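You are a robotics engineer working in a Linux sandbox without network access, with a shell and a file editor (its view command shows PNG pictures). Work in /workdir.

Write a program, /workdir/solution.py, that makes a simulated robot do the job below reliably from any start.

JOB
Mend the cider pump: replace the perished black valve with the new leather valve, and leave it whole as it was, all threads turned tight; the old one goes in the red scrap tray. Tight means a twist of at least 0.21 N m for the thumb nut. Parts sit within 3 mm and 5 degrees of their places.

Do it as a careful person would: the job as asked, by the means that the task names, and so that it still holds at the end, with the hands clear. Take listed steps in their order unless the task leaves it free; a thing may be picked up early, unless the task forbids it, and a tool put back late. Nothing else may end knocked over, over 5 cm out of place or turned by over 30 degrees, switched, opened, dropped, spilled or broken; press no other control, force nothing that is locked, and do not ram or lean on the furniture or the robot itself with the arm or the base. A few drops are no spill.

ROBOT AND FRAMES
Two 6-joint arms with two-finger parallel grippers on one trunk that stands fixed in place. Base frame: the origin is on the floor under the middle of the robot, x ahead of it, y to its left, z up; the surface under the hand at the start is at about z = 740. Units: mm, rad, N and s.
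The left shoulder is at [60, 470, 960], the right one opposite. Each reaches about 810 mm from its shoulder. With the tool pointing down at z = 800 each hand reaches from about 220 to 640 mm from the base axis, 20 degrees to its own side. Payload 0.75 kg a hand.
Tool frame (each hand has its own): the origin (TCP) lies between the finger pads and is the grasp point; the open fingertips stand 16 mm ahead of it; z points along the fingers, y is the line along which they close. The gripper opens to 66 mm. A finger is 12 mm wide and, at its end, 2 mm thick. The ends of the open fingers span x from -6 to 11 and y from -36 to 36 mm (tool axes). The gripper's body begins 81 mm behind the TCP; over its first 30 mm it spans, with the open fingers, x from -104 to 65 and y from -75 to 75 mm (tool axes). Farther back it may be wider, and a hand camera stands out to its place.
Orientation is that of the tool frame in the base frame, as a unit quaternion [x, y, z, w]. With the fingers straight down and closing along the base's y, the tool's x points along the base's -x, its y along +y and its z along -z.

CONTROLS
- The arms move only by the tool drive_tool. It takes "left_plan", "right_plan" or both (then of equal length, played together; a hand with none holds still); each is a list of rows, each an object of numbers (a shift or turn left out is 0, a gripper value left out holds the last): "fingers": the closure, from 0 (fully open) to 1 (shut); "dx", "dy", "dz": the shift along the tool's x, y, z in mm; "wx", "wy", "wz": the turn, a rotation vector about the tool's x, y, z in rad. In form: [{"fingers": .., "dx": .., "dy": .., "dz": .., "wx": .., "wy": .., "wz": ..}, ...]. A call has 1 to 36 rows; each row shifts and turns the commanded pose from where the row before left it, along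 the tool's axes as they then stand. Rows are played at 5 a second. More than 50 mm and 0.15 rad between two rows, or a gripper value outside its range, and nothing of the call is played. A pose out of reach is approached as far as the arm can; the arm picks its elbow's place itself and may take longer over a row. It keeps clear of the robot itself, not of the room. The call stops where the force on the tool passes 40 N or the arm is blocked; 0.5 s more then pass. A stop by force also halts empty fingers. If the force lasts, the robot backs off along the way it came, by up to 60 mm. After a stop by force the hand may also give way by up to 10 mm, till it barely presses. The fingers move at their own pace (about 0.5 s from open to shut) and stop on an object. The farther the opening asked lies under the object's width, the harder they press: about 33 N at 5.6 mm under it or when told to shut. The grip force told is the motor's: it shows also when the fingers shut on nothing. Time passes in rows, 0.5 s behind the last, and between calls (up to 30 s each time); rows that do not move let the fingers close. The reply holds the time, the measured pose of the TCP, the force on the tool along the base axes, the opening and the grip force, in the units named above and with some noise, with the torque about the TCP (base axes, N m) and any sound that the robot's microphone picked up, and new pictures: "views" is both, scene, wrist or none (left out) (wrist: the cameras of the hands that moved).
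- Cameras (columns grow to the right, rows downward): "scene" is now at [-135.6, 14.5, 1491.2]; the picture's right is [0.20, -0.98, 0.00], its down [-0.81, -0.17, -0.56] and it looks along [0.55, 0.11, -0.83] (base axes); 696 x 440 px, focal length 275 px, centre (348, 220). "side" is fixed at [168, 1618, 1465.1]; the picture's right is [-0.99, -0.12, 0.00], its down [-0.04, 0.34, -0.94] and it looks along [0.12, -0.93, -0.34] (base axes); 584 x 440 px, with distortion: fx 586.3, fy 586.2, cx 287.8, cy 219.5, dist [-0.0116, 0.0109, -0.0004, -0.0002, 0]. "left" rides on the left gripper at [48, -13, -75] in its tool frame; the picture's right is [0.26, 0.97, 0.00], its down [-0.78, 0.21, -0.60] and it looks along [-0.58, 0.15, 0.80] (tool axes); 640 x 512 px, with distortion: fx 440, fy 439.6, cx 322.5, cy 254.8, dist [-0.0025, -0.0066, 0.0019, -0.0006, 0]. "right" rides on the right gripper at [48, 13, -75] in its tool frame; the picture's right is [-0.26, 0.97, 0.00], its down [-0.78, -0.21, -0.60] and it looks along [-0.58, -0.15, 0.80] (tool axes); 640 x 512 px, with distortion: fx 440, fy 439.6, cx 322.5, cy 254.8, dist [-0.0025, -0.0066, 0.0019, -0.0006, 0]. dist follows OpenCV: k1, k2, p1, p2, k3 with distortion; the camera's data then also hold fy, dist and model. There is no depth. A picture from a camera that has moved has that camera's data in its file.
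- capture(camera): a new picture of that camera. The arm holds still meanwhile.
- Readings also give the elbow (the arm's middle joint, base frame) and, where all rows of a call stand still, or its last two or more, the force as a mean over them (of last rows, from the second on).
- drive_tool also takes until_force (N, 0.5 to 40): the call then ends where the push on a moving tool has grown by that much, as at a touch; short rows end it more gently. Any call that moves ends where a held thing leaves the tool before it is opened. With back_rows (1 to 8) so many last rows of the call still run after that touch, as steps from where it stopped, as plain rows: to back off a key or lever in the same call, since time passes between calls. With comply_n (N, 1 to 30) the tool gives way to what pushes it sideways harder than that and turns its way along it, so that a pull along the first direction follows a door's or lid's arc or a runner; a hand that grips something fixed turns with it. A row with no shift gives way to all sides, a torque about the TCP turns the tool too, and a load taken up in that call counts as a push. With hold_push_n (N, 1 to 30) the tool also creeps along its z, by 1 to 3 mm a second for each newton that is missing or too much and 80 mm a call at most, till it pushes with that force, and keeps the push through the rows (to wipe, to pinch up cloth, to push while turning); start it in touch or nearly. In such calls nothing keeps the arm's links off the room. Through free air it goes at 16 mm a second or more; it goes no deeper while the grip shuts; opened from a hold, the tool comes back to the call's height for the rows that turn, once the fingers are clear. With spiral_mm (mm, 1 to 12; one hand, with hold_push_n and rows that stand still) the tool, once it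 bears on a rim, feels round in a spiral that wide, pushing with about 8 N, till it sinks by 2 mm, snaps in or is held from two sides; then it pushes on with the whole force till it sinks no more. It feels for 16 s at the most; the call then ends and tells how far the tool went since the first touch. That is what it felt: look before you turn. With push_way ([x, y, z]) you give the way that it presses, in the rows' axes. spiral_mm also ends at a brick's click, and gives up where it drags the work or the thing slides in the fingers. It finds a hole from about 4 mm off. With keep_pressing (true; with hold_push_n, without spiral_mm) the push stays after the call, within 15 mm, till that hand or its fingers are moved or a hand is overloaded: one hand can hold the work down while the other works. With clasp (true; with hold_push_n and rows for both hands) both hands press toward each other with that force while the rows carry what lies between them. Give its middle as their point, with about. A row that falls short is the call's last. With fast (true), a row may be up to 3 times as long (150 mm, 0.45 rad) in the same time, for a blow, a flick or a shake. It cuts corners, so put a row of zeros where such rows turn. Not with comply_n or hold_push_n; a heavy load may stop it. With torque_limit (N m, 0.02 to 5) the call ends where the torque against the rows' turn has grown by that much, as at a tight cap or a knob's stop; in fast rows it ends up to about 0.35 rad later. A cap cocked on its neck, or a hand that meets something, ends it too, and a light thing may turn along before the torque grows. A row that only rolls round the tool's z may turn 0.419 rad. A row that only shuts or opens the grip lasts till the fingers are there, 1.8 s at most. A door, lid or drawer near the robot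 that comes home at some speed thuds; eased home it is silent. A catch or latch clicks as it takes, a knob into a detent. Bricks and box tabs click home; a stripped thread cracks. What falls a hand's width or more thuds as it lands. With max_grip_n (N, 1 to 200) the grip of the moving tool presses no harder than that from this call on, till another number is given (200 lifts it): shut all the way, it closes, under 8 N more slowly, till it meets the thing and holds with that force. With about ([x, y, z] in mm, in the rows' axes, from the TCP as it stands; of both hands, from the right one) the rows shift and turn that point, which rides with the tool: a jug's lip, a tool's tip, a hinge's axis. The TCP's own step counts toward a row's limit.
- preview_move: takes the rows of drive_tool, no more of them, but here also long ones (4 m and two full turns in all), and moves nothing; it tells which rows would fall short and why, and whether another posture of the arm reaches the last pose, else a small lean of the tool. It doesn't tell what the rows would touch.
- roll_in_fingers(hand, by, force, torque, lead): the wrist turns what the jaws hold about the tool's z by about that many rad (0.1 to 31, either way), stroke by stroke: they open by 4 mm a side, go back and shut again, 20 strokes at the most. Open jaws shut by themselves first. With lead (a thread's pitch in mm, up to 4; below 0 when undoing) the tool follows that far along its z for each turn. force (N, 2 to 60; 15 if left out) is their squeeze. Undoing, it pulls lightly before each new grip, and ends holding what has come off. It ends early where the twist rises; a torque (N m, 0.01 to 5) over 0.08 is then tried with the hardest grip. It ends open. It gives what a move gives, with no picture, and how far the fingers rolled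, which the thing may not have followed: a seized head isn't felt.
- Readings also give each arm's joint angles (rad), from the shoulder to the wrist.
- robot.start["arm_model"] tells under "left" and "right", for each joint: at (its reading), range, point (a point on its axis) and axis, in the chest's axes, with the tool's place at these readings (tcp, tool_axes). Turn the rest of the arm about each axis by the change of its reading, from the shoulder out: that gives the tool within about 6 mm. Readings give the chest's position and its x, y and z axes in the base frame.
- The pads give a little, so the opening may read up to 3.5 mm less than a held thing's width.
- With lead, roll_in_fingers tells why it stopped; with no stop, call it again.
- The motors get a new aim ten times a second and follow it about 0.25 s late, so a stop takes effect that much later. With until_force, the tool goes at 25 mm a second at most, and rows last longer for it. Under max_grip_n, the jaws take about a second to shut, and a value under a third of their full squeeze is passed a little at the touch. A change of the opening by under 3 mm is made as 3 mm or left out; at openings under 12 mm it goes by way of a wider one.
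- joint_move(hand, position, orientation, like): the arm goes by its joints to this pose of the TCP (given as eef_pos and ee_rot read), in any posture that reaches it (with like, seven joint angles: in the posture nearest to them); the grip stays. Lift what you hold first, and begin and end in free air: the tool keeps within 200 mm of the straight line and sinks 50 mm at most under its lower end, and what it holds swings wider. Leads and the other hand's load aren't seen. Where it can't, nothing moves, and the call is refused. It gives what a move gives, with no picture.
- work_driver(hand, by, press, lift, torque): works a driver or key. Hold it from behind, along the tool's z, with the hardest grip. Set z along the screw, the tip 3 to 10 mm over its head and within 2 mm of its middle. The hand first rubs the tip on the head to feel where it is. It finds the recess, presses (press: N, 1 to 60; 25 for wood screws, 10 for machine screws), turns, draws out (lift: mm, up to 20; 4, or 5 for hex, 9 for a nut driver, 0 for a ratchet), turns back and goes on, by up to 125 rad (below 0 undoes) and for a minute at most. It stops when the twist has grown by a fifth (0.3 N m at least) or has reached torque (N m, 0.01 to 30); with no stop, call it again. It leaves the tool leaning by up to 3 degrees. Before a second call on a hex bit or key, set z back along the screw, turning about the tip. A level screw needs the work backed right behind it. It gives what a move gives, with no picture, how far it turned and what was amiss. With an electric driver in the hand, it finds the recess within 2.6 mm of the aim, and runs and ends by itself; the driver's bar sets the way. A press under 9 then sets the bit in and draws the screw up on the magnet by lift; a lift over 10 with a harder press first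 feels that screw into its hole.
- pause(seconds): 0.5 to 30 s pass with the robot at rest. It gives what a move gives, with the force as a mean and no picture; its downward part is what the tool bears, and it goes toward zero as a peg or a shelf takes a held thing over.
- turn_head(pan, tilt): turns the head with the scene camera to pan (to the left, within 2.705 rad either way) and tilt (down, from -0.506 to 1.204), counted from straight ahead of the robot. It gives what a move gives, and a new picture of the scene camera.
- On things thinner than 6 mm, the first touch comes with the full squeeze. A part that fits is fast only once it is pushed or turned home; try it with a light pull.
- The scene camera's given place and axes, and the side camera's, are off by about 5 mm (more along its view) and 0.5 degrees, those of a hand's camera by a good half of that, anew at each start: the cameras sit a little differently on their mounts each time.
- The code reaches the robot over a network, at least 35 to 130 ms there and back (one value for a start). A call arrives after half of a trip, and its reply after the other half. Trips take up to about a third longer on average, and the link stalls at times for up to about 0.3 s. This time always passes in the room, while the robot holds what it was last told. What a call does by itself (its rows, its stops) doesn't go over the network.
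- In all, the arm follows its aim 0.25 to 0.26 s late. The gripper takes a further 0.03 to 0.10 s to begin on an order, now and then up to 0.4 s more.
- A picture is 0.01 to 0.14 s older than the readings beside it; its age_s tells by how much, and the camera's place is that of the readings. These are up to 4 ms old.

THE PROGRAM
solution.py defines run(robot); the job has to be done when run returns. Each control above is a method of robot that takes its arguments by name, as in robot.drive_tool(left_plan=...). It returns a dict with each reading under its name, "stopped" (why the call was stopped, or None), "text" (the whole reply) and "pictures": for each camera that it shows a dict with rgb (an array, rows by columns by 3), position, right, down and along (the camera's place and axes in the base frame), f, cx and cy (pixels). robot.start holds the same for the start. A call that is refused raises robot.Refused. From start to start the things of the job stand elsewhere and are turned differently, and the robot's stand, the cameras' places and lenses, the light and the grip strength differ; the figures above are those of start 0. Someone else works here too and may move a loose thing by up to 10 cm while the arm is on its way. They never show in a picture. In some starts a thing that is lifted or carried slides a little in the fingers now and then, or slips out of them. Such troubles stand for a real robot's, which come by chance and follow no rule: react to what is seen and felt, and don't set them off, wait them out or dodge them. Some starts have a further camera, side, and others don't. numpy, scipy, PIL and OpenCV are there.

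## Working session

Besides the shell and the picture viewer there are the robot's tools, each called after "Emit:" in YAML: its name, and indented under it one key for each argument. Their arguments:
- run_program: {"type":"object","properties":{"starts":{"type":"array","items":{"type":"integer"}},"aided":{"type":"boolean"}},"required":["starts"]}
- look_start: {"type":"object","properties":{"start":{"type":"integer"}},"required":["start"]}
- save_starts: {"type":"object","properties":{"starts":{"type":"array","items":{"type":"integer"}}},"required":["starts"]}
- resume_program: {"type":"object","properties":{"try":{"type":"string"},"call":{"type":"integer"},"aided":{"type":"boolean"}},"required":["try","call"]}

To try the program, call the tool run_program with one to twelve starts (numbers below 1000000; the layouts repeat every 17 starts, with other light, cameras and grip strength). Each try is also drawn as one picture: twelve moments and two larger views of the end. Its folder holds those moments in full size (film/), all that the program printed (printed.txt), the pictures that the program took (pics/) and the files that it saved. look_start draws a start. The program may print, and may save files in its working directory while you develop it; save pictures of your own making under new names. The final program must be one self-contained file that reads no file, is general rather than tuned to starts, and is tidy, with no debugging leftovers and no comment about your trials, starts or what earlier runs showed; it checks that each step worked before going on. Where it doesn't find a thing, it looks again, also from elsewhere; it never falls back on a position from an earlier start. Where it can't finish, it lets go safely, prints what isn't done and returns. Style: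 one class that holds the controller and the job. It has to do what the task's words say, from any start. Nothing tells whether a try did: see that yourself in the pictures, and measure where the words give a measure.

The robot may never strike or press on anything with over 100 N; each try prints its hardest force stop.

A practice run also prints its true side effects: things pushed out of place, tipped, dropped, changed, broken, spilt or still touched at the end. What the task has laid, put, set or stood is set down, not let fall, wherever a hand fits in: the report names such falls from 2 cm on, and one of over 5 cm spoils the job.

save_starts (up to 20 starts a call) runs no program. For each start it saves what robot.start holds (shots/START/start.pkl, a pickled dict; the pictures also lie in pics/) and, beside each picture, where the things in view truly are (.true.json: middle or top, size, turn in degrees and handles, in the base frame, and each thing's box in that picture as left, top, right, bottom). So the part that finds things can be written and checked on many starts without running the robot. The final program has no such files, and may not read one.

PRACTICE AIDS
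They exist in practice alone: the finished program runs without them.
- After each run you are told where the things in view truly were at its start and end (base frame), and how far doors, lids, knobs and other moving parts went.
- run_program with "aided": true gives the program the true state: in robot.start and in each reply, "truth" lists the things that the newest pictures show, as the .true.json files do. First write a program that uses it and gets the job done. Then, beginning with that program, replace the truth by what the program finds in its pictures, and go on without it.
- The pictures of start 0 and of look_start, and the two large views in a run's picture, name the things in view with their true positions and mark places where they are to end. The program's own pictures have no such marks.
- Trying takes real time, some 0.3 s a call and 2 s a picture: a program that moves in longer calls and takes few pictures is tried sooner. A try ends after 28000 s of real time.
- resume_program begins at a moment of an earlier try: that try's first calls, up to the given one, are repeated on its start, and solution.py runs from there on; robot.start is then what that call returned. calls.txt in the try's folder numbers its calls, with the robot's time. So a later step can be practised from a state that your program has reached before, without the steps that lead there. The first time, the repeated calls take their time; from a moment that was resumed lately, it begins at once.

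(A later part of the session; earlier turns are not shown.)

```bash
cd /workdir && cat src/m_core.py
```

```text
# ---------------------------------------------------------------- the controller and the job

SIDES, PARTNER = {'left': 1, 'right': -1}, {'left': 'right', 'right': 'left'}
FULL_WIDTH = 66.0
FOOT_SPREAD = np.array([50, 50, 0.5])
TURNS = np.arange(-31, 32) * 0.1
# A detour goes back along the fingers, up, toward the shoulder and aside, and leans the tool outward.
SHORT_DETOURS = [(back, up, inward, 0, 0) for back, up, inward in (
    (0, 0, 0), (50, 0, 0), (0, 50, 0), (0, 15, 60), (70, 60, 0), (0, 75, 70), (0, 140, 0), (0, 130, 130),
    (0, 230, 40))]
WIDE_DETOURS = SHORT_DETOURS + list(product((0,), (25, 90, 170), (0, 80), (-110, 0, 110), (0, 0.4)))
LOOKOUTS = [(x, y) for x in (300, 470) for y in (-360, -60, 60, 360)]
PARKING = [(x, y) for x in range(285, 450, 32) for y in range(-440, 441, 40)]
# How the tool leans toward a fallen part's top, and on which side it has its camera; the best come first.
FALLEN_LEANS = [(-0.74, 1), (-0.6, 1), (-0.45, 1), (-0.85, -1), (-0.3, 1), (-0.6, -1), (-0.15, 1), (0, 1), (-0.3, -1),
                (0, -1), (0.3, 1), (0.3, -1)]
STROKE_LEANS = (0.0, 0.04, 0.08, 0.13, 0.19, 0.26, 0.33, 0.4, 0.5, 0.6)
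TIGHT, FIRM = 0.33, 0.36


class PumpMender:
    """Controls both arms and does the job.

    A LookupError names a part that is not as expected and has to be looked for; a RuntimeError ends the job."""

    def __init__(self, robot):
        self.robot, self.now = robot, robot.start
        chest = frame(self.now['chest position'], np.array(self.now['chest axes']).T)
        self.arms = {hand: make_arm(self.now['arm_model'][hand], chest) for hand in SIDES}
        self.motors = {hand: Record(aim=self.joints(hand), pivot=self.read(hand)[:3, 3], lag=LAG_MEAN,
                                    doubt=np.diag(LAG_SPREAD ** 2), fixed_at=self.joints(hand), resting=False)
                       for hand in SIDES}
        size = len(ERROR_SPREAD)
        self.slots = {'left': slice(0, size), 'right': slice(size, 2 * size), 'foot': slice(2 * size, None)}
        self.belief = np.zeros(2 * size + 3)
        self.doubt = np.diag(np.r_[ERROR_SPREAD, ERROR_SPREAD, FOOT_SPREAD] ** 2)
        self.mounts, self.things, self.handled = {}, {}, set()

    # ------------------------------------------------------------ where the hands are

    def read(self, hand):
        return frame(self.now[hand + '_eef_pos'], Rotation.from_quat(self.now[hand + '_ee_rot']).as_matrix())

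    def joints(self, hand):
        coarse, fine = np.array(self.now[hand + '_joint angles'])[MOVING], solve(self.arms[hand], self.read(hand))
        return fine if fine is not None and np.abs(fine - coarse).max() < 0.03 else coarse

    def width(self, hand):
        return float(self.now[hand + '_width'])

    def tool_at(self, hand, joints):
        """The best guess of the tool's true pose at these joint readings."""
        read = forward(self.arms[hand], joints)[0]
        return nudged(read, error_terms(self.arms[hand], joints) @ self.belief[self.slots[hand]], read[:3, 3])

    def tool(self, hand):
        read, terms = self.read(hand), error_terms(self.arms[hand], self.joints(hand))
        return nudged(read, terms @ self.belief[self.slots[hand]], read[:3, 3])

    def joints_for(self, hand, pose):
        """The joint readings at which the tool truly is at the pose; None if it is out of reach."""
        arm = self.arms[hand]
        joints = solve(arm, pose)
        for _ in range(3):
            if joints is not None:
                offset = error_terms(arm, joints) @ self.belief[self.slots[hand]]
                joints = solve(arm, nudged(pose, -offset, pose[:3, 3]))
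        return joints

    def learn(self, hand, seen, middle):
        """Takes a fit of the pump's foot into the belief about the hand's offsets and the foot's place."""
        foot, tool, joints = self.pose('foot'), self.tool(hand), self.joints(hand)
        drift = np.zeros(len(self.belief))
        travelled = min(1.0, 0.05 + np.linalg.norm(joints - self.motors[hand].fixed_at))
        drift[self.slots[hand]][-6:], drift[self.slots['foot']] = travelled * ERROR_REST ** 2, (0.05, 0.05, 4e-6)
        self.doubt, self.motors[hand].fixed_at = self.doubt + np.diag(drift), joints
        pivot = apply(seen.pose, middle)
        slope = np.zeros((6, len(self.belief)))
        slope[:, self.slots[hand]] = -carried(pivot - tool[:3, 3]) @ error_terms(self.arms[hand], joints)
        slope[:, self.slots['foot']] = carried(pivot - foot[:3, 3])[:, [0, 1, 5]]
        noise = 4 * np.linalg.inv(seen.weight)
        surprise = gap(foot, seen.pose, middle)
        if surprise @ np.linalg.solve(slope @ self.doubt @ slope.T + noise, surprise) > 40:
            self.doubt[self.slots['foot'], self.slots['foot']] += np.diag(FOOT_SPREAD ** 2)
        gain = self.doubt @ slope.T @ np.linalg.inv(slope @ self.doubt @ slope.T + noise)
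        self.belief = self.belief + gain @ surprise
        self.doubt = self.doubt - gain @ slope @ self.doubt
        x, y, yaw = self.belief[self.slots['foot']]
        self.note('foot', 'table', standing(x, y, TABLE, yaw))

    # ------------------------------------------------------------ driving the joints

    def drive(self, hand, rows, **options):
        """Plays rows that lead to the motors' aim; tells why, if they were stopped short of it."""
        motors = self.motors[hand]
        motors.resting = False
        for first in range(0, len(rows), 36):
            self.now = self.robot.drive_tool(**{hand + '_plan': rows[first:first + 36]}, **options)
            if self.now['stopped']:
                break
        if not self.now['stopped'] and np.abs(motors.aim - self.joints(hand)).max() > 0.25:
            self.now['stopped'] = 'the arm did not follow'
        if self.now['stopped']:
            motors.aim, motors.pivot = self.joints(hand), self.read(hand)[:3, 3]
            forget(motors, 0, 0.0)
        self.notice_slips()
        return self.now['stopped']

    def send(self, hand, aims, **options):
        """Leads the motors' aim through the joint angles."""
        motors = self.motors[hand]
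        poses = [forward(self.arms[hand], joints)[0] for joints in [motors.aim] + list(aims)]
        motors.aim = aims[-1]
        return self.drive(hand, rows_through(between(poses, 49.0, 0.148)), **options)

    def load(self, hand):
        return sum(PARTS[name].weight for name in self.group(hand)[1:])

    def lag_slopes(self, hand, joints, ways, pull=0.0):
        sag, play = lag_terms(self.arms[hand], joints, self.motors[hand].pivot, self.load(hand) + pull)
        return sag + np.reshape(ways, (-1, 1)) * play

    def aim_for(self, hand, joints, ways, pull=0.0):
        """The aim at which the joints, going in these ways, come to rest at these angles."""
        return joints + self.lag_slopes(hand, joints, ways, pull) @ self.motors[hand].lag

    def note_lag(self, hand, ways, before):
        """Learns the lag from where the joints came to rest after a free move in the given ways."""
        motors, joints = self.motors[hand], self.joints(hand)
        forget(motors, 6, np.exp(-0.03 - np.linalg.norm(joints - before)))
        slopes = self.lag_slopes(hand, joints, ways)
        for joint in np.flatnonzero(ways):
            way, slope = ways[joint], slopes[joint]
            surprise = motors.aim[joint] - joints[joint] - slope @ motors.lag
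            if abs(joints[joint] - before[joint]) < 0.0012:
                surprise = way * max(way * surprise + JERK[joint], 0)
            spread = slope @ motors.doubt @ slope + JERK[joint] ** 2
            gain = motors.doubt @ slope / max(spread, surprise ** 2 / 6)
            motors.lag = motors.lag + gain * surprise
            motors.doubt = motors.doubt - np.outer(gain, slope @ motors.doubt)

    def glide(self, hand, path, pace, free=True, pull=0.0, **options):
        """Leads the joints along the path, taking up their play; only a free move teaches their lag."""
        before = self.joints(hand)
        path = paced(self.arms[hand], [before] + path, pace)
        slack, aims = np.zeros(6), []
        for last, joints in zip([before] + list(path), path):
            slack = np.clip(slack + (joints - last) / 0.002, -1, 1)
            aims.append(self.aim_for(hand, joints, slack, pull))
        stopped = self.send(hand, aims, **options)
        if free and not stopped:
            self.note_lag(hand, np.trunc(slack), before)
        return stopped

    def straight(self, hand, start, goal):
        """The joint path that takes the tool straight to the goal; None if it leaves the arm's reach."""
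        path = [self.joints_for(hand, pose) for pose in between([start, goal], 18.0, 0.1)[1:]]
        return None if any(joints is None for joints in path) else path

    def swing(self, hand, start, goal):
        """The joint path to the goal on which all joints turn evenly."""
        first, last = self.joints_for(hand, start), self.joints_for(hand, goal)
        if first is None or last is None:
            return None
        return list(np.linspace(first, last, int(np.linalg.norm(last - first) / 0.06) + 2)[1:])

    def move(self, hand, goal, pace=12.0):
        """Goes straight to the goal, or as far toward it as the arm reaches."""
        path = [self.joints_for(hand, pose) for pose in between([self.tool(hand), goal], 18.0, 0.1)[1:]]
        return self.glide(hand, list(takewhile(lambda joints: joints is not None, path)) or [self.joints(hand)], pace)

    def edge(self, hand, goal, within, point, pull=None):
        """One small step to the goal with as few joints as will do; with a pull, the hand may meet something."""
        tool, before, scale = self.tool(hand), self.joints(hand), np.repeat(within, (2, 1, 2, 1))
        slopes = carried(tool[:3, :3] @ point) @ forward(self.arms[hand], before)[2]
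        step = best_step(slopes / scale[:, None], gap(tool, goal, point) / scale)
        brink = self.aim_for(hand, before, np.sign(step), pull or 0.0)
        if not self.send(hand, [brink + 0.3 * step, brink + step]) and pull is None:
            self.note_lag(hand, np.sign(step), before)

    def settle(self, hand, goal, within, point=(0, 0, 0), tries=8):
        """Edges the tool to the goal: within is how far the point may lie aside and up, and it may tilt and turn."""
        for _ in range(tries):
            if np.linalg.norm(gap(self.tool(hand), goal, point) / np.repeat(within, (2, 1, 2, 1))) < 1:
                break
            self.edge(hand, goal, within, point)

    def slide(self, name, goal, end, stride=5.0):
        """Edges the held part to the height end over the goal, pressing a little where it sticks; gives the height."""
        hand, point = self.holder(name), self.point(name)
        height, stuck = -gap(self.tool(hand), goal, point)[2], 0
        way = np.sign(end - height)
        while way * (end - height) > 1 and stuck < 3:
            step = min(stride, way * (end - height)) + 2 * (stuck > 0)
            self.edge(hand, backed(goal, up=height + way * step), (1, 2, 0.02, PARTS[name].leeway), point,
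                      way * 2.0 * max(stuck - 1, 0))
            height, before = -gap(self.tool(hand), goal, point)[2], height
            stuck = stuck + 1 if way * (height - before) < 1.2 else max(stuck - 1, 0)
        return height

    def relax(self, hand):
        """Takes all push off the joints, so that they neither press nor creep."""
        self.send(hand, [self.aim_for(hand, self.joints(hand), 0)])

    def swivel(self, hand, point, angle, press=0.0, **options):
        """Turns the tool about the upright through a point of it, pressing down with that force."""
        tool = self.tool(hand)
        path = [self.joints_for(hand, nudged(tool, np.r_[-UP * press * min(0.5, 2 * share), UP * angle * share],
                                             apply(tool, point))) for share in np.arange(1, 9) / 8]
        return self.glide(hand, [joints for joints in path if joints is not None], 14, False, -press, **options)

    def roll(self, hand, angle, before=(), after=(), **options):
        """Rolls the wrist alone, between other rows; anticlockwise, where the tool points down."""
        arm, motors, count = self.arms[hand], self.motors[hand], int(abs(angle) / 0.4) + 1
        motors.aim = motors.aim - (0, 0, 0, 0, 0, angle * arm.axes[5] @ arm.tool[:3, 2])
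        return self.drive(hand, [*before, *[{'wz': -angle / count}] * count, *after], **options)

    def jaws(self, hand, width):
        self.drive(hand, [{'fingers': float(np.clip(1 - width / FULL_WIDTH, 0, 1))}])
        return self.width(hand)
```

```bash
cd /workdir && cat src/n_world.py
```

```text
    # ------------------------------------------------------------ where the parts are

    def pose(self, name):
        if name == 'table':
            return np.eye(4)
        if name in SIDES:
            return self.tool(name)
        return self.pose(self.things[name].parent) @ self.things[name].place

    def note(self, name, parent, pose):
        self.things[name] = Record(parent=parent, place=inverse(self.pose(parent)) @ pose)

    def stand(self, name, parent, pose):
        """Notes that a part has come to rest near the pose; the head rests on the barrel, or else on the piston."""
        tilt = min((0.0, *PARTS[name].rests), key=lambda rest: abs(rest - tilt_of(pose)))
        self.note(name, parent, leaned(pose, tilt, PARTS[name].waist if tilt else 0))
        if name == 'plunger' and parent == 'foot':
            self.things['head'] = Record(parent=parent, place=SEATS['head'])
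        elif name == 'plunger':
            self.things['head'] = Record(parent=name, place=HEAD_ON_PISTON)

    def fallen(self, name):
        return tilt_of(self.pose(name)) > 0.4

    def middle(self, name):
        return apply(self.pose(name), UP * PARTS[name].top / 2)

    def near_seat(self, name, pose):
        return name in SEATS and np.linalg.norm((pose - self.pose('foot') @ SEATS[name])[:3, 3] / (15, 15, 30)) < 1

    def floor(self, name, points):
        """The height on which the part would rest at each point; only a handled one can be on the pump's board."""
        over = (np.abs(apply(inverse(self.pose('foot')), points))[..., :2] < FOOT[0].half[:2]).all(-1)
        return TABLE + BOARD_TOP * over * (name in self.handled)

    def notice_slips(self):
        """Where fingers have shut on nothing, notes where their part should have landed and has it looked for."""
        for hand in SIDES:
            name = self.held(hand)
            if name and self.width(hand) < 5:
                pose = self.pose(name)
                pose[2, 3] = TABLE + (THREAD_TOP if name in NUTS else SEATS[name][2, 3])
                if not self.near_seat(name, pose):
                    pose[2, 3] = self.floor(name, pose[:3, 3])
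                self.stand(name, 'foot' if self.near_seat(name, pose) else 'table', pose)
                raise LookupError(name)

    def group(self, name):
        """The part or hand, with all that rests on it."""
        return [name] + [member for child, thing in self.things.items() if thing.parent == name
                         for member in self.group(child)]

    def holder(self, name):
        return next((hand for hand in SIDES if name in self.group(hand)), None)

    def held(self, hand):
        return (self.group(hand) + [None])[1]

    def scene(self, without=()):
        return [(PARTS[name], self.pose(name)) for name in self.things if name not in without]

    def partner(self, hand, girth):
        """The other arm, as a scene."""
        other = PARTNER[hand]
        return [(limb(self.arms[other], self.joints(other), self.width(other), girth), self.tool(other))]

    def shape(self, name):
        """The names and solids of what is fitted to a picture together with the part."""
        names = [member for member in self.group(name) if member in (name, 'barrel', 'head', *NUTS)]
        back = inverse(self.pose(name))
        return names, [solid for member in names for solid in placed(PARTS[member].solids, back @ self.pose(member))]

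    # ------------------------------------------------------------ looking

    def calibrate_cameras(self):
        for hand in SIDES:
            picture = self.now['pictures'][hand]
            self.mounts[hand], _ = calibrate(picture, inverse(self.read(hand)) @ camera_pose(picture), self.width(hand))

    def view(self, hand):
        picture = self.robot.capture(camera=hand)['pictures'][hand]
        view = make_view(picture, self.tool(hand) @ self.mounts[hand])
        mask_fingers(view, self.mounts[hand], self.width(hand))
        view.hiding = [] if self.motors[PARTNER[hand]].resting else self.partner(hand, 1.5)
        return view

    def screens(self, view, name):
        """What may hide the part in the picture."""
        return [(thing.solids, pose) for thing, pose in self.scene(self.shape(name)[0] + ['dish']) + view.hiding]

    def match(self, view, name, guesses, prior, reach):
        """The fit near one of the guesses that explains most of the picture; None if it doesn't show the part."""
        solids, others = self.shape(name)[1], self.screens(view, name)
        fits = [fit(view, solids, guess, prior + spin_lock(guess) * (len(PARTS[name].yaws) == 1), others, reach)
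                for guess in guesses]
        colour = PARTS[name].colour * (1 if len(guesses) > 1 else 0.4)
        twins = [self.pose(nut)[:3, 3] for nut in NUTS if name in NUTS and nut != name]
        fits = [seen for seen in fits if seen.quality >= PARTS[name].quality
                and (seen.colour >= colour or tilt_of(seen.pose) > 2.5 and seen.quality > 0.7)
                and seen.count >= (90 if name == 'foot' else 18)
                and all(np.linalg.norm(seen.pose[:3, 3] - twin) > 24 for twin in twins)]
        return max(fits, default=None, key=lambda seen: (seen.quality - 0.45) * seen.count * (1 + seen.colour)
                   * np.exp(-(seen.rise / 20) ** 2))

    def discover(self, view, name, area=BENCH):
        """Searches an area of the table for a part and notes it, if it is there; a handled one may have fallen."""
        solids, eye, handled, guesses = self.shape(name)[1], view.pose[:3, 3], name in self.handled, []
        for tilt in (0.0, *PARTS[name].rests * handled):
            poses = resting_poses(name, tilt, 13 if name in TALL or np.ptp(area[0]) < 50 else 7)
            places = scan(view, solids, poses, area, partial(self.floor, name))
            rays = np.reshape([apply(place, UP * PARTS[name].top / 2) - eye for place in places], (-1, 3))
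            guesses += list(compress(places, cast(self.screens(view, name), eye, rays)[0] > 1))[:4]
        seen = self.match(view, name, guesses, firmness(25, 20, 0.04 if handled else 0.08, 0.2), 24)
        if seen is None or abs(apply(seen.pose, PARTS[name].skin)[:, 2].min() - TABLE) > 50:
            return False
        pose = min(seen.pose @ ALIKE.get(name, [np.eye(4)]), key=lambda pose: np.linalg.norm(pose - self.pose(name)))
        if name == 'foot':
            self.belief[self.slots['foot']], pose[2, 3] = (*pose[:2, 3], heading(pose[:3, 0])), TABLE
            self.doubt[self.slots['foot'], self.slots['foot']] += np.diag(FOOT_SPREAD ** 2)
        self.stand(name, 'foot' if self.near_seat(name, pose) else 'table', pose)
        return True

    def fix(self, hand, view):
        """Learns from the picture how the hand stands to the pump; tells whether it shows the pump."""
        for reach in (21, 75):
            seen = self.match(view, 'foot', [self.pose('foot')], firmness(25, 25, 0.1, 0.1), reach)
            if seen is not None:
                self.learn(hand, seen, middle_of(self.shape('foot')[1]))
                view.pose = self.pose('foot') @ inverse(seen.pose) @ view.pose
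                return True
        return False

    def sight(self, hand, name):
        """Looks at a part that is not in the hand and notes where it stands; gives the view."""
        view, parent = self.view(hand), self.things[name].parent
        if name in self.group('foot') and not self.fix(hand, view) and name not in TALL:
            raise LookupError('foot')
        if name == 'foot':
            return view
        close = firmness(3, 1, 0.005, 0.1) if parent == 'foot' else firmness(15, 8, 0.02, 0.1)
        for prior, reach in ((close, 27), (firmness(15, 12, 0.04, 0.1), 90)):
            seen = self.match(view, name, [self.pose(name)], prior, reach)
            if seen is not None:
                if name not in NUTS or parent != 'foot':
                    self.stand(name, parent, seen.pose)
                return view
        raise LookupError(name)

    def holds(self, hand, name):
        least, most = PARTS[name].widths
        return least < self.width(hand) < (FULL_WIDTH - 5 if self.fallen(name) else most)

    def check_hold(self, hand, name):
        """Notes how the part sits in the fingers."""
        seen = self.match(self.view(hand), name, [self.pose(name)], firmness(2.5, 4, 0.02, 0.001), 30)
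        if seen is not None:
            self.note(name, hand, seen.pose)

    def facing(self, hand, target, way, lean, distance):
        """The tool's pose at which its camera sees the target between the jaws."""
        axes, mount = aimed(way, lean), self.mounts[hand]
        return frame(target - axes @ (mount[:3, :3] @ unit((0, -0.08, 1)) * distance + mount[:3, 3]), axes)

    def open_up(self, hand):
        if self.width(hand) < FULL_WIDTH - 3:
            self.jaws(hand, FULL_WIDTH)

    def gaze(self, hand, target, distance, leans=(0.0, 0.25, 0.5)):
        """Brings the camera of an empty hand to that distance from the target, if it can."""
        self.open_up(hand)
        for lean, share in product(leans, (0.5, 0, 1)):
            tool = self.facing(hand, target, share * heading(target - self.arms[hand].shoulder), lean, distance)
            if self.merit(hand, [tool], self.outside(hand), self.scene()) > 0.95:
                with suppress(RuntimeError):
                    self.travel(hand, tool)
                    return True
        return False

    def seek(self, name):
        """Looks over the table, beginning where the part was last thought to be, till it is found."""
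        last = self.pose(name)[:2, 3]
        spots = sorted(LOOKOUTS, key=lambda spot: np.linalg.norm(spot - last))
        for distance, (x, y) in product((450, 370), [last] + spots):
            hand = 'left' if y >= 0 else 'right'
            looking = self.gaze(hand, np.array([x, y, TABLE + 50]), distance)
            if looking and self.discover(self.view(hand), name) and self.confirm(name):
                return
        raise RuntimeError(f'I cannot find the {name}')

    def close_in(self, name):
        """Brings the camera of the hand on the part's side over it; gives that hand."""
        hand = 'left' if self.middle(name)[1] >= 0 else 'right'
        self.gaze(hand, self.middle(name), 330 if name in ('foot', *TALL) else 280)
        return hand

    def confirm(self, name):
        """Tells whether a near look shows the part about where it is thought to be; a nearer one, which way up."""
        hand = self.close_in(name)
        if name in self.handled and self.things[name].parent == 'table' and not self.stays_upright(name):
            if not self.discover(self.view(hand), name, self.middle(name)[:2, None] + (-90, 90)):
                return False
            self.gaze(hand, self.middle(name), 165 + PARTS[name].top, (0.35, 0.15, 0))
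            return self.discover(self.view(hand), name, self.middle(name)[:2, None] + (-20, 20))
        try:
            self.sight(hand, name)
        except LookupError:
            return False
        return True

    def locate(self, name):
        """Makes sure where a part is, and first the pump, if it should be on that; a fallen part is stood up."""
        for member in dict.fromkeys(['foot'] * (name in self.group('foot')) + [name]):
            if not self.confirm(member):
                self.seek(member)
        if self.fallen(name) and not (name == 'old valve' and self.in_tray(name)):
            self.stand_up(name)
            raise LookupError(name)

    def watch_out(self, name):
        """Looks where the tall parts on the table stand by now, before a hand reaches past them for the part."""
        for other in sorted(TALL, key=lambda other: other == name):
            if self.things[other].parent == 'table':
                self.locate(other)

    def vantages(self, hand, name):
        """The two poses from which the hand best sees where the part in the other hand is; the nearer one first."""
        self.open_up(hand)
        pose, points, tools, gains = self.pose(name), self.outside(hand), [], []
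        target = np.r_[pose[:2, 3], np.clip(pose[2, 3], TABLE + 70, TABLE + 150)]
        scene, spots = self.scene() + self.partner(hand, 50), apply(pose, PARTS[name].skin)
        hiding = [(thing.solids, place) for thing, place in self.scene(self.group(name)) + self.partner(hand, 1.5)]
        for way, lean in product(np.arange(-11, 12) * 0.22, (0.0, 0.22, 0.45)):
            for distance in (255, 300, 350, 420):
                tool = self.facing(hand, target, way, lean, distance)
                eye = apply(tool, self.mounts[hand][:3, 3])
                if eye[0] < 540 and self.merit(hand, [tool], points, scene) > 0.75:
                    shown, ray = np.mean(cast(hiding, eye, spots - eye)[0] > 1), unit(target - eye)
                    gains.append((1000 * shown / distance) ** 2 * (np.eye(3) - np.outer(ray, ray)))
                    tools.append(tool)
                    break
        if not tools:
            raise RuntimeError(f'the {hand} hand cannot watch the {name}')
        gains, tools = np.array(gains), np.array(tools)
        doubts = np.linalg.inv(np.eye(3) / 4 + gains[:, None] + gains)
        away = np.linalg.norm(tools[:, :3, 3] - self.tool(hand)[:3, 3], axis=1)
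        apart = np.linalg.norm(tools[:, None, :3, 3] - tools[:, :3, 3], axis=2)
        costs = np.log(doubts[..., 0, 0] + doubts[..., 1, 1]) + (away[:, None] + apart) / 800
        return tools[list(np.unravel_index(costs.argmin(), costs.shape))]

    def inspect(self, name):
        """Notes how a part truly hangs over the pump; but for a nut, the other hand looks at it from two sides."""
        hand, shown = self.holder(name), 0
        watcher = hand if name in NUTS else PARTNER[hand]
        prior = firmness(3, 3, 0.025, 0.08)
        for tool in [self.tool(hand)] if watcher == hand else self.vantages(watcher, name):
            if np.linalg.norm(tool - self.tool(watcher)) > 15:
                self.follow(watcher, tool)
            seen = self.match(self.sight(watcher, 'foot'), name, [self.pose(name)], prior, 24)
            if seen is not None:
                self.note(name, hand, seen.pose)
                prior, shown = seen.weight, shown + 1
        if not shown:
            raise LookupError(name)

    def rise(self, hand, name):
        """How high the hand sees the part's lower rim over its seat; of the plunger, the head counts."""
        member = 'head' if name == 'plunger' else name
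        view = self.sight(hand, 'foot')
        seat = self.pose('foot') @ SEATS[member]
        guesses = [seat, backed(seat, up=12)] if member == 'head' else [self.pose(name)]
        seen = self.match(view, member, guesses, firmness(1.2, 6, 0.03, 0.03), 24)
        if seen is None and member == 'head':
            return np.inf
        offset = inverse(seat) @ (self.pose(name) if seen is None else seen.pose)
        return offset[2, 3] + PARTS[member].radius * np.linalg.norm(offset[2, :2])

    def is_home(self, hand, name):
        """Looks whether a part that has been let go sits in its seat."""
        if name == 'plunger':
            return self.rise(hand, name) < 7
        self.sight(hand, name)
        return np.linalg.norm(self.things[name].place[:3, 3] - SEATS[name][:3, 3]) < 3.6

    def in_tray(self, name):
        return np.abs(apply(inverse(self.pose('tray')), self.middle(name))[:2]).max() < 40

    def is_scrapped(self, name):
        """Looks where the tray is, and whether the part lies well inside it."""
        self.seek('tray')
        if self.things[name].parent != 'foot':
            self.locate(name)
        return self.in_tray(name)
```

```bash
cd /workdir && cat src/o_plan.py
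```

```text
    # ------------------------------------------------------------ finding room

    def outside(self, hand):
        """Points, in the tool's axes, all over the hand and what it holds."""
        back = inverse(self.tool(hand))
        return np.vstack([hand_skin(self.width(hand))] + [apply(back @ self.pose(name), PARTS[name].skin)
                                                          for name in self.group(hand)[1:]])

    def merit(self, hand, tools, points, scene):
        """From 1 down, how well the arm reaches all the poses and how much room it has there."""
        arm, worst, postures = self.arms[hand], 1.0, []
        for tool in tools:
            postures.append(self.joints_for(hand, tool))
            worst = min(worst, ease(arm, postures[-1]) / (0.3 if tool is tools[0] else 0.12))
            if worst < 0.2:
                return worst
        for tool, joints in zip(tools, postures):
            worst = min(worst, room(arm, joints, tool, points, scene))
            if worst < 0.2:
                break
        return worst

    def merits(self, hand, name, tools):
        """The merit and the joints of each pose for gripping the part or letting go; the wrist stays off the back."""
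        thing = PARTS[name]
        points, scene = hand_skin(thing.opening, tips=False), self.scene(self.group(name))
        weight = thing.weight + PARTS['head'].weight * (name == 'plunger')
        merits = [-1.0 if tool[0, 2] < -0.15 and tool[0, 3] - 230 * tool[0, 2] > 490 else
                  self.merit(hand, [tool, backed(tool, up=thing.lift), backed(tool, thing.standoff)], points, scene)
                  for tool in tools]
        postures = [self.joints_for(hand, tool) if merit > 0 else np.zeros(6) for tool, merit in zip(tools, merits)]
        if weight:
            merits = np.minimum(merits, [reserve(self.arms[hand], joints, weight) for joints in postures])
        return np.array(merits), np.array(postures)

    def stays_upright(self, name):
        return name in TALL and not self.fallen(name)

    def strain(self, name, first, last):
        """What it costs in merit to carry the part from one posture to another."""
        change = np.abs(last - first).max(-1)
        return 0.03 * change + (change > 1.9) * self.stays_upright(name)

    def best_turn(self, name, parent, place, turns):
        """The turn of its place at which the held part is best set down, and the merit of that.

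        A part that is not yet upright must lie so that the hand can take it again, leaning the other way."""
        hand, places = self.holder(name), [nudged(place, np.r_[0, 0, 0, UP * angle], place[:3, 3]) for angle in turns]
        tools = [self.goal(name, parent, option) for option in places]
        merits, postures = self.merits(hand, name, tools)
        if tilt_of(place) > 1.25:
            again = [aimed(heading(tool[:3, 1]) - np.pi / 2, 0.55 * np.sign(tool[2, 0])) for tool in tools]
            merits = np.minimum(merits, self.merits(hand, name, [frame(tools[0][:3, 3], axes) for axes in again])[0])
        merits = merits - self.strain(name, self.joints(hand), postures)
        return places[safest(merits)], merits.max()

    def passable(self, hand, path, ends, points, scene):
        """Whether the path keeps room enough, but for what it lacks close to its ends (pairs of place and room)."""
        arm, lean, steady = self.arms[hand], self.tool(hand)[2, :3], self.stays_upright(self.held(hand))
        if path is None or np.abs(np.diff(path, axis=0)).max(initial=0) > 0.4:
            return False
        for joints in path[2::4] + path[::4] + path[1::2]:
            tool = self.tool_at(hand, joints)
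            needed = min([1.8] + [slack - 0.3 + np.linalg.norm(tool[:3, 3] - place) / 45 for place, slack in ends])
            tilted = steady and np.linalg.norm(tool[2, :3] - lean) > 0.15
            if ease(arm, joints) < 0.02 or tilted or room(arm, joints, tool, points, scene) < needed:
                return False
        return True

    def route(self, hand, goal):
        """A clear way to the goal as joint paths: drawing back, crossing over, and coming in."""
        start, points = self.tool(hand), self.outside(hand)
        scene = self.scene(self.group(hand)) + self.partner(hand, 40)
        ends = [(tool[:3, 3], room(self.arms[hand], self.joints(hand), tool, points, scene)) for tool in (start, goal)]
        for detours in (SHORT_DETOURS, WIDE_DETOURS):
            ways = [[(start, [], 0)], [(goal, [], 0)]]
            for (found, end), (back, up, inward, aside, lean) in product(zip(ways, (start, goal)), detours[1:]):
                way = heading(self.arms[hand].shoulder - end[:3, 3])
                via, sideways = backed(end, back, up), level(way + np.pi / 2)
                via = nudged(via, np.r_[level(way) * inward + sideways * aside, sideways * lean], via[:3, 3])
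                leg = self.straight(hand, start, via) if end is start else self.straight(hand, via, goal)
                if self.passable(hand, leg, ends, points, scene):
                    found.append((via, leg, back + up + inward + abs(aside) + 200 * lean))
            pairs = sorted(product(*ways), key=lambda pair: pair[0][2] + pair[1][2])
            for ((first, leaving, _), (last, coming, _)), crossing in product(pairs, (self.straight, self.swing)):
                across = crossing(hand, first, last)
                if self.passable(hand, across, ends, points, scene):
                    return leaving, across, coming
        raise RuntimeError(f'I find no clear way for the {hand} hand')

    def travel(self, hand, goal):
        self.make_way(hand)
        self.follow(hand, goal)

    def make_way(self, hand):
        """Rests the other hand; but first this one, if it bars the way."""
        try:
            self.rest(PARTNER[hand])
        except RuntimeError:
            self.rest(hand)
            self.rest(PARTNER[hand])

    def follow(self, hand, goal):
        paces = (14, 22, 14) if self.held(hand) in TALL else (22, 38, 22)
        for path, pace in zip(self.route(hand, goal), paces):
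            if path and self.glide(hand, path, pace):
                raise LookupError('foot')

    def rest(self, hand):
        """Takes the hand out of the way, high up on its own side."""
        if not self.motors[hand].resting:
            self.follow(hand, frame((300, 380 * SIDES[hand], 1060), DOWN))
            self.motors[hand].resting = True

    def parking(self, name):
        """Free places on the table for the part, the handiest first; the head may overhang the nuts and the dish."""
        here, scene, places = self.pose(name)[:2, 3], self.scene(self.group(name)), []
        if self.fallen(name):
            here = np.array([310, 340 * np.sign(here[1])])
        sizes = [PARTS['head' if name == 'plunger' and other not in (*NUTS, 'dish') else name].radius
                 for other in self.things if other not in self.group(name)]
        for x, y in PARKING:
            spot = np.array([[x, y, TABLE + 3], [x, y, TABLE + 20]])
            free = min(distance(thing.solids, pose, spot).min() - size for (thing, pose), size in zip(scene, sizes))
            cost = np.linalg.norm(spot[0, :2] - here) + 3 * max(0, 70 - free) + 2 * max(0, 180 - abs(y))
            if name in TALL:
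                cost += sum(8 * max(0, 230 - np.linalg.norm(spot[0, :2] - self.pose(site)[:2, 3] + (60, 0)))
                            for site in ('foot', 'dish', 'tray')) + 5 * max(0, 240 - abs(y))
            elif name in NUTS:
                cost -= 1.5 * x
            if free > 25:
                places.append((cost, x, y))
        return [standing(x, y, TABLE) for _, x, y in sorted(places)]

    def grip_for(self, name, targets, hands, keep_yaw=False, leans=None):
        """The hand and hold that take the part from where it stands to the first target that serves."""
        source, best, tables = self.pose(name), Record(merit=0.45, hand=None), {}
        for target, lean, hand in product(targets, leans or PARTS[name].leans, hands):
            holds = [grasp(name, way, lean) for way in TURNS]
            if (hand, lean) not in tables:
                tables[hand, lean] = self.merits(hand, name, [source @ hold for hold in holds])
            here, first = tables[hand, lean]
            if here.max() <= best.merit:
                continue
            there, last = self.merits(hand, name, [target @ hold for hold in holds])
            merits = np.minimum(here[:, None], there) - self.strain(name, first[:, None], last)
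            merits = merits.diagonal() if keep_yaw else merits.max(1)
            if merits.max() > best.merit:
                best = Record(merit=merits.max() + 0.05, hand=hand, hold=holds[safest(merits)], target=target)
            if best.merit > 0.85:
                break
        return best if best.hand else None

    def grip_for_fallen(self, name):
        """The hand and hold across a fallen part's axis that leave the wrist most room to turn it up."""
        source, tilt = self.pose(name), tilt_of(self.pose(name))
        ways = TURNS if tilt > 3 else [heading(-source[2, :3])]
        for enough, (lean, side), hand in product((0.7, 0.35), FALLEN_LEANS, self.own_hands(name)):
            tools = [source @ grasp(name, way + np.pi * (side < 0), side * (tilt + lean), PARTS[name].waist)
                     for way in ways]
            low = apply(tools[0], FINGER_SKIN)[:, 2].min() - apply(source, PARTS[name].skin)[:, 2].min()
            tools = [backed(tool, max(6 - PARTS[name].pad[2], (3.5 - low) / np.cos(lean))) for tool in tools]
            merits = self.merits(hand, name, tools)[0]
            if merits.max() > enough:
                return Record(hand=hand, hold=inverse(source) @ tools[safest(merits)], merit=merits.max())
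        raise RuntimeError(f'I cannot get at the fallen {name}')

    def own_hands(self, name):
        """Both hands, the one on the part's side first."""
        aside = self.pose(name)[1, 3] - (self.pose('foot')[1, 3] if name in NUTS else 0)
        return sorted(SIDES, key=lambda hand: -SIDES[hand] * aside)

    def turning(self, name, hands, arcs):
        """The best strokes for a nut, by rolling an upright wrist or in true arcs about the rod; None if none."""
        seat, scene = self.pose('foot') @ SEATS[name], self.scene([name])
        points, best = hand_skin(PARTS[name].opening, tips=False), None
        longest = 1.1 if arcs else 1.3
        for lean, hand in product(STROKE_LEANS if arcs else STROKE_LEANS[:3], hands):
            bonus = -8 * lean - 0.15 * hands.index(hand)
            radial = heading(-apply(inverse(seat), self.arms[hand].shoulder))
            for slant in (0.0,) if arcs or not lean else (0.0, -0.35, 0.35, -0.7, 0.7):
                if best and best.score > longest + bonus - 0.01:
                    break
                base = grasp(name, radial + slant, lean)
                first, count = longest_run([
                    ease(self.arms[hand], self.joints_for(hand, backed(tool, PARTS[name].standoff, 7))) > 0.05
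                    and self.merit(hand, [tool, backed(tool, up=7)], points, scene) > 0.8
                    for tool in (seat @ turned(base, way, arcs) for way in TURNS)])
                span = min(0.1 * (count - 1), longest)
                if span > 0.55 and (not best or span + bonus > best.score):
                    best = Record(score=span + bonus, hand=hand, span=span, lean=lean, arcs=arcs,
                                  hold=turned(base, TURNS[first] + 0.05 * (count - 1), arcs))
        return best

    def strokes_for(self, name, rolls=True):
        hands = self.own_hands(name)
        strokes = rolls and self.turning(name, hands, False) or self.turning(name, hands, True)
        if strokes is None:
            raise RuntimeError(f'neither hand can turn the {name}')
        return strokes
```

```bash
cd /workdir && cat src/p_job.py | head -230
```

```text
    # ------------------------------------------------------------ taking and putting

    def approach(self, hand, name, hold):
        """Brings the open jaws round the part, looking at it twice on the way in."""
        self.jaws(hand, FULL_WIDTH if self.fallen(name) else PARTS[name].opening)
        for _ in range(4):
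            planned = self.pose(name)
            self.travel(hand, backed(planned @ hold, PARTS[name].standoff))
            self.sight(hand, name)
            if np.linalg.norm(gap(planned, self.pose(name), (0, 0, 0))[:3]) < 14:
                break
            if self.merits(hand, name, [self.pose(name) @ hold])[0].max() < 0.3:
                raise LookupError(None)
        near = backed(self.pose(name) @ hold, 0.6 * PARTS[name].standoff)
        self.move(hand, near)
        self.settle(hand, near, (2, 4, 0.04, 0.04), tries=3)
        self.sight(hand, name)
        self.move(hand, backed(self.pose(name) @ hold, 2), pace=9)
        self.centre(hand, name, hold)

    def centre(self, hand, name, hold):
        goal, pad, within = self.pose(name) @ hold, PARTS[name].pad, (1.2, 1.6, 0.03, 0.03)
        self.settle(hand, goal, within, pad)
        self.relax(hand)
        if np.linalg.norm(gap(self.tool(hand), goal, pad)[:3]) > 3:
            self.settle(hand, goal, within, pad)
        if np.linalg.norm(gap(self.tool(hand), goal, pad)[:3]) > 6:
            raise LookupError(name)

    def clamp(self, hand, name):
        self.jaws(hand, 0)
        if not self.holds(hand, name):
            self.withdraw(hand, name)
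            raise LookupError(name)

    def withdraw(self, hand, name):
        self.jaws(hand, PARTS[name].opening if self.width(hand) < PARTS[name].opening + 4 else FULL_WIDTH)
        self.move(hand, backed(self.tool(hand), 0.75 * PARTS[name].standoff))

    def lift(self, hand, name):
        """Takes the part in the shut jaws over from what it stood on; the piston brings the head along."""
        start, stood = self.tool(hand), self.things[name]
        place = inverse(start) @ self.pose(name)
        place[1, 3] -= apply(place, UP * PARTS[name].height)[1]
        self.things[name] = Record(parent=hand, place=place)
        self.handled.add(name)
        if name == 'plunger':
            self.things['head'] = Record(parent=name, place=HEAD_ON_PISTON)
        height = PARTS[name].lift if stood.parent == 'foot' else 22
        if self.slide(name, start, height, stride=11) < height - 8:
            self.slide(name, start, -4)
            self.release(name, stood.parent, stood.place)
            raise LookupError(name)
        self.check_hold(hand, name)

    def take(self, name, grip):
        self.approach(grip.hand, name, grip.hold)
        self.clamp(grip.hand, name)
        self.lift(grip.hand, name)

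    def goal(self, name, parent, place):
        """The tool's pose that has the held part at a place on the parent."""
        return self.pose(parent) @ place @ inverse(self.things[name].place)

    def point(self, name):
        """The bottom middle of the held part, in the tool's axes."""
        return self.things[name].place[:3, 3]

    def bring(self, name, parent, place, turns):
        """Carries the held part to just over its place, at the best of the turns; gives the place so turned."""
        hand = self.holder(name)
        for _ in range(4):
            chosen, merit = self.best_turn(name, parent, place, turns)
            if merit < 0.15:
                raise LookupError(None)
            planned = self.goal(name, parent, chosen)
            self.travel(hand, backed(planned, up=PARTS[name].lift if parent == 'foot' else 32))
            self.check_hold(hand, name)
            if parent == 'foot':
                self.inspect(name)
            if np.linalg.norm(gap(planned, self.goal(name, parent, chosen), self.point(name))[:3]) < 12:
                return chosen
        raise LookupError(parent)

    def release(self, name, parent, place):
        hand, pose = self.holder(name), self.pose(name)
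        pose[2, 3] = (self.pose(parent) @ place)[2, 3]
        self.stand(name, parent, pose)
        self.relax(hand)
        self.withdraw(hand, name)

    def put(self, name, parent, place, depth=14):
        """Sets the held part down on the table or in the tray, feeling for them down to a depth under the place."""
        hand, place = self.holder(name), self.bring(name, parent, place, TURNS)
        goal = self.goal(name, parent, place)
        self.move(hand, backed(goal, up=10), pace=7)
        self.settle(hand, backed(goal, up=10), (5, 4, 0.025, 0.06), self.point(name), tries=3)
        if self.slide(name, goal, -depth) > 9:
            raise LookupError(None)
        self.release(name, parent, place)
        self.sight(hand, name)

    def pass_gate(self, name, place, gate):
        """Lowers the held part through a narrow place, lifting it and looking anew where it doesn't go."""
        hand, (above, through, below, guide) = self.holder(name), gate
        within, drift = (0.8, 2.2, 0.015 if name in TALL else 0.03, PARTS[name].leeway), np.zeros(3)
        for attempt in range(7):
            aside = (inverse(self.pose('foot')) @ self.pose(guide))[:3, 3] + level(2.4 * attempt) * 0.8 * (attempt > 1)
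            goal = frame(drift) @ self.goal(name, 'foot', frame(aside * (1, 1, 0)) @ place)
            self.slide(name, goal, above + 2, stride=10)
            self.settle(hand, backed(goal, up=above), within, self.point(name), tries=6)
            height = self.slide(name, goal, max(below, above - 18))
            if name == 'plunger' and height < above - 8:
                height = self.slide(name, goal, below, stride=12)
            if height < through and self.rise(PARTNER[hand], name) < through:
                return
            drift = gap(self.tool(hand), goal, self.point(name))[:3] * (0.5, 0.5, 0) * (height >= through)
            self.slide(name, goal, above + 10, stride=10)
            self.inspect(name)
        self.slide(name, self.goal(name, 'foot', place), PARTS[name].lift, stride=11)
        raise LookupError(None)

    def persist(self, step, *arguments):
        """Tries a step until it says that it is done, setting right what goes amiss on the way."""
        amiss = []
        for _ in range(12):
            try:
                while amiss:
                    self.recover(amiss[-1])
                    amiss.pop()
                if step(*arguments):
                    return
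            except LookupError as trouble:
                amiss = [name for name in amiss if name != trouble.args[0]] + [trouble.args[0]]
        raise RuntimeError(f'it went wrong too often with the {arguments[0]}')

    def free_hands(self):
        """Draws empty hands straight back from what they may be close to, and sets down what is still held."""
        for hand in sorted(SIDES, key=lambda hand: self.held(hand) is not None):
            if self.held(hand):
                self.set_aside(self.held(hand))
            elif not self.motors[hand].resting:
                self.move(hand, backed(self.tool(hand), 35))

    def recover(self, name):
        self.free_hands()
        if name:
            self.locate(name)

    def set_aside(self, name):
        """Sets the held part down on a free place; a fallen one as far up as the hand can turn it.

        A valve can't stand on its rim, and the hand turns it past that point only a little over the table."""
        hold, now = inverse(self.things[name].place), tilt_of(self.pose(name)) * self.fallen(name)
        for tilt in [*np.arange(0, min(now, 0.3 if name in TALL else np.pi), 0.1), now]:
            over = 24 * (name in VALVES and 0 < tilt < now)
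            lie = backed(lying(name, tilt), up=over) @ standing(0, 0, 0, -heading(hold[:3, 2]))
            if tilt == now or apply(lie @ hold, HAND_SKIN)[:, 2].min() > 7:
                for enough, spot in product((0.85, 0.4), self.parking(name)[:None if tilt == now else 25]):
                    if self.best_turn(name, 'table', spot @ lie, TURNS)[1] > enough:
                        return self.put(name, 'table', spot @ lie, 0 if over else 14)
        raise RuntimeError(f'there is no room for the {name}')

    def stand_up(self, name):
        """Takes up a fallen part and sets it down again; the plunger swings upright as it hangs by its knob."""
        grip = self.grip_for_fallen(name)
        self.take(name, grip)
        if name == 'plunger':
            self.move(grip.hand, backed(self.tool(grip.hand), up=60), pace=7)
            self.note(name, grip.hand, leaned(self.pose(name), 0, PARTS[name].waist))
        self.set_aside(name)
        if name == 'plunger':
            self.seek(name)

    def park(self, name):
        """Takes a part off the pump and stands it on the table."""
        if self.things[name].parent != 'table':
            self.watch_out(name)
            grip = self.grip_for(name, self.parking(name), self.own_hands(name))
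            if grip is None:
                raise RuntimeError(f'I cannot get at the {name}')
            self.take(name, grip)
            self.put(name, 'table', grip.target)
        return True

    def fetch(self, name, targets, hands, keep_yaw=False, leans=None):
        """Takes up a part for the target that it gives, passing it across the table if one hand can't do both."""
        self.watch_out(name)
        for _ in range(3):
            grip = self.grip_for(name, targets, hands, keep_yaw, leans)
            if grip is not None:
                self.take(name, grip)
                return grip.target
            self.pass_across(name, targets[0], hands, leans)
        raise RuntimeError(f'I cannot get the {name} to its place')

    def pass_across(self, name, target, hands, leans):
        now, ends = self.things[name], [self.arms[hand].shoulder for hand in SIDES]
        for spot in sorted(self.parking(name), key=lambda spot: np.linalg.norm(spot[:3, 3] - ends, axis=1).max())[:30]:
            self.things[name] = Record(parent='table', place=spot)
            onward = self.grip_for(name, [target], hands, leans=leans)
            self.things[name] = now
            grip = onward and self.grip_for(name, [spot], self.own_hands(name))
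            if grip and min(grip.merit, onward.merit) > 0.55:
                self.take(name, grip)
                return self.put(name, 'table', spot)
        raise RuntimeError(f'I find no place to pass the {name} across')

    def scrap(self, name):
        """Lays a part in the tray, unless it is seen to lie there; one that fell in is laid anew, if it can be."""
        inside, targets = self.is_scrapped(name), [self.pose('tray') @ TRAY_FLOOR]
        if inside and (self.things[name].parent == 'tray' or self.fallen(name)
                       or not self.grip_for(name, targets, self.own_hands(name))):
            return True
        self.fetch(name, targets, self.own_hands(name))
        self.put(name, 'tray', TRAY_FLOOR)
        return False

    def install(self, name):
        """Sets a part in its seat under the eye of the other hand; tells whether it is then seen to sit there."""
        if self.things[name].parent == 'foot' and self.is_home(self.close_in(name), name):
            return True
        foot, keep_yaw = self.pose('foot'), len(PARTS[name].yaws) > 1
        seats = [foot @ SEATS[name] @ same for same in (ALIKE[name] if name == 'guard' else [np.eye(4)])]
        seat = self.fetch(name, seats, self.own_hands(name), keep_yaw)
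        hand, place = self.holder(name), self.bring(name, 'foot', inverse(foot) @ seat, [0.0] if keep_yaw else TURNS)
        for gate in PARTS[name].gates:
            self.pass_gate(name, place, gate)
        self.release(name, 'foot', place)
```

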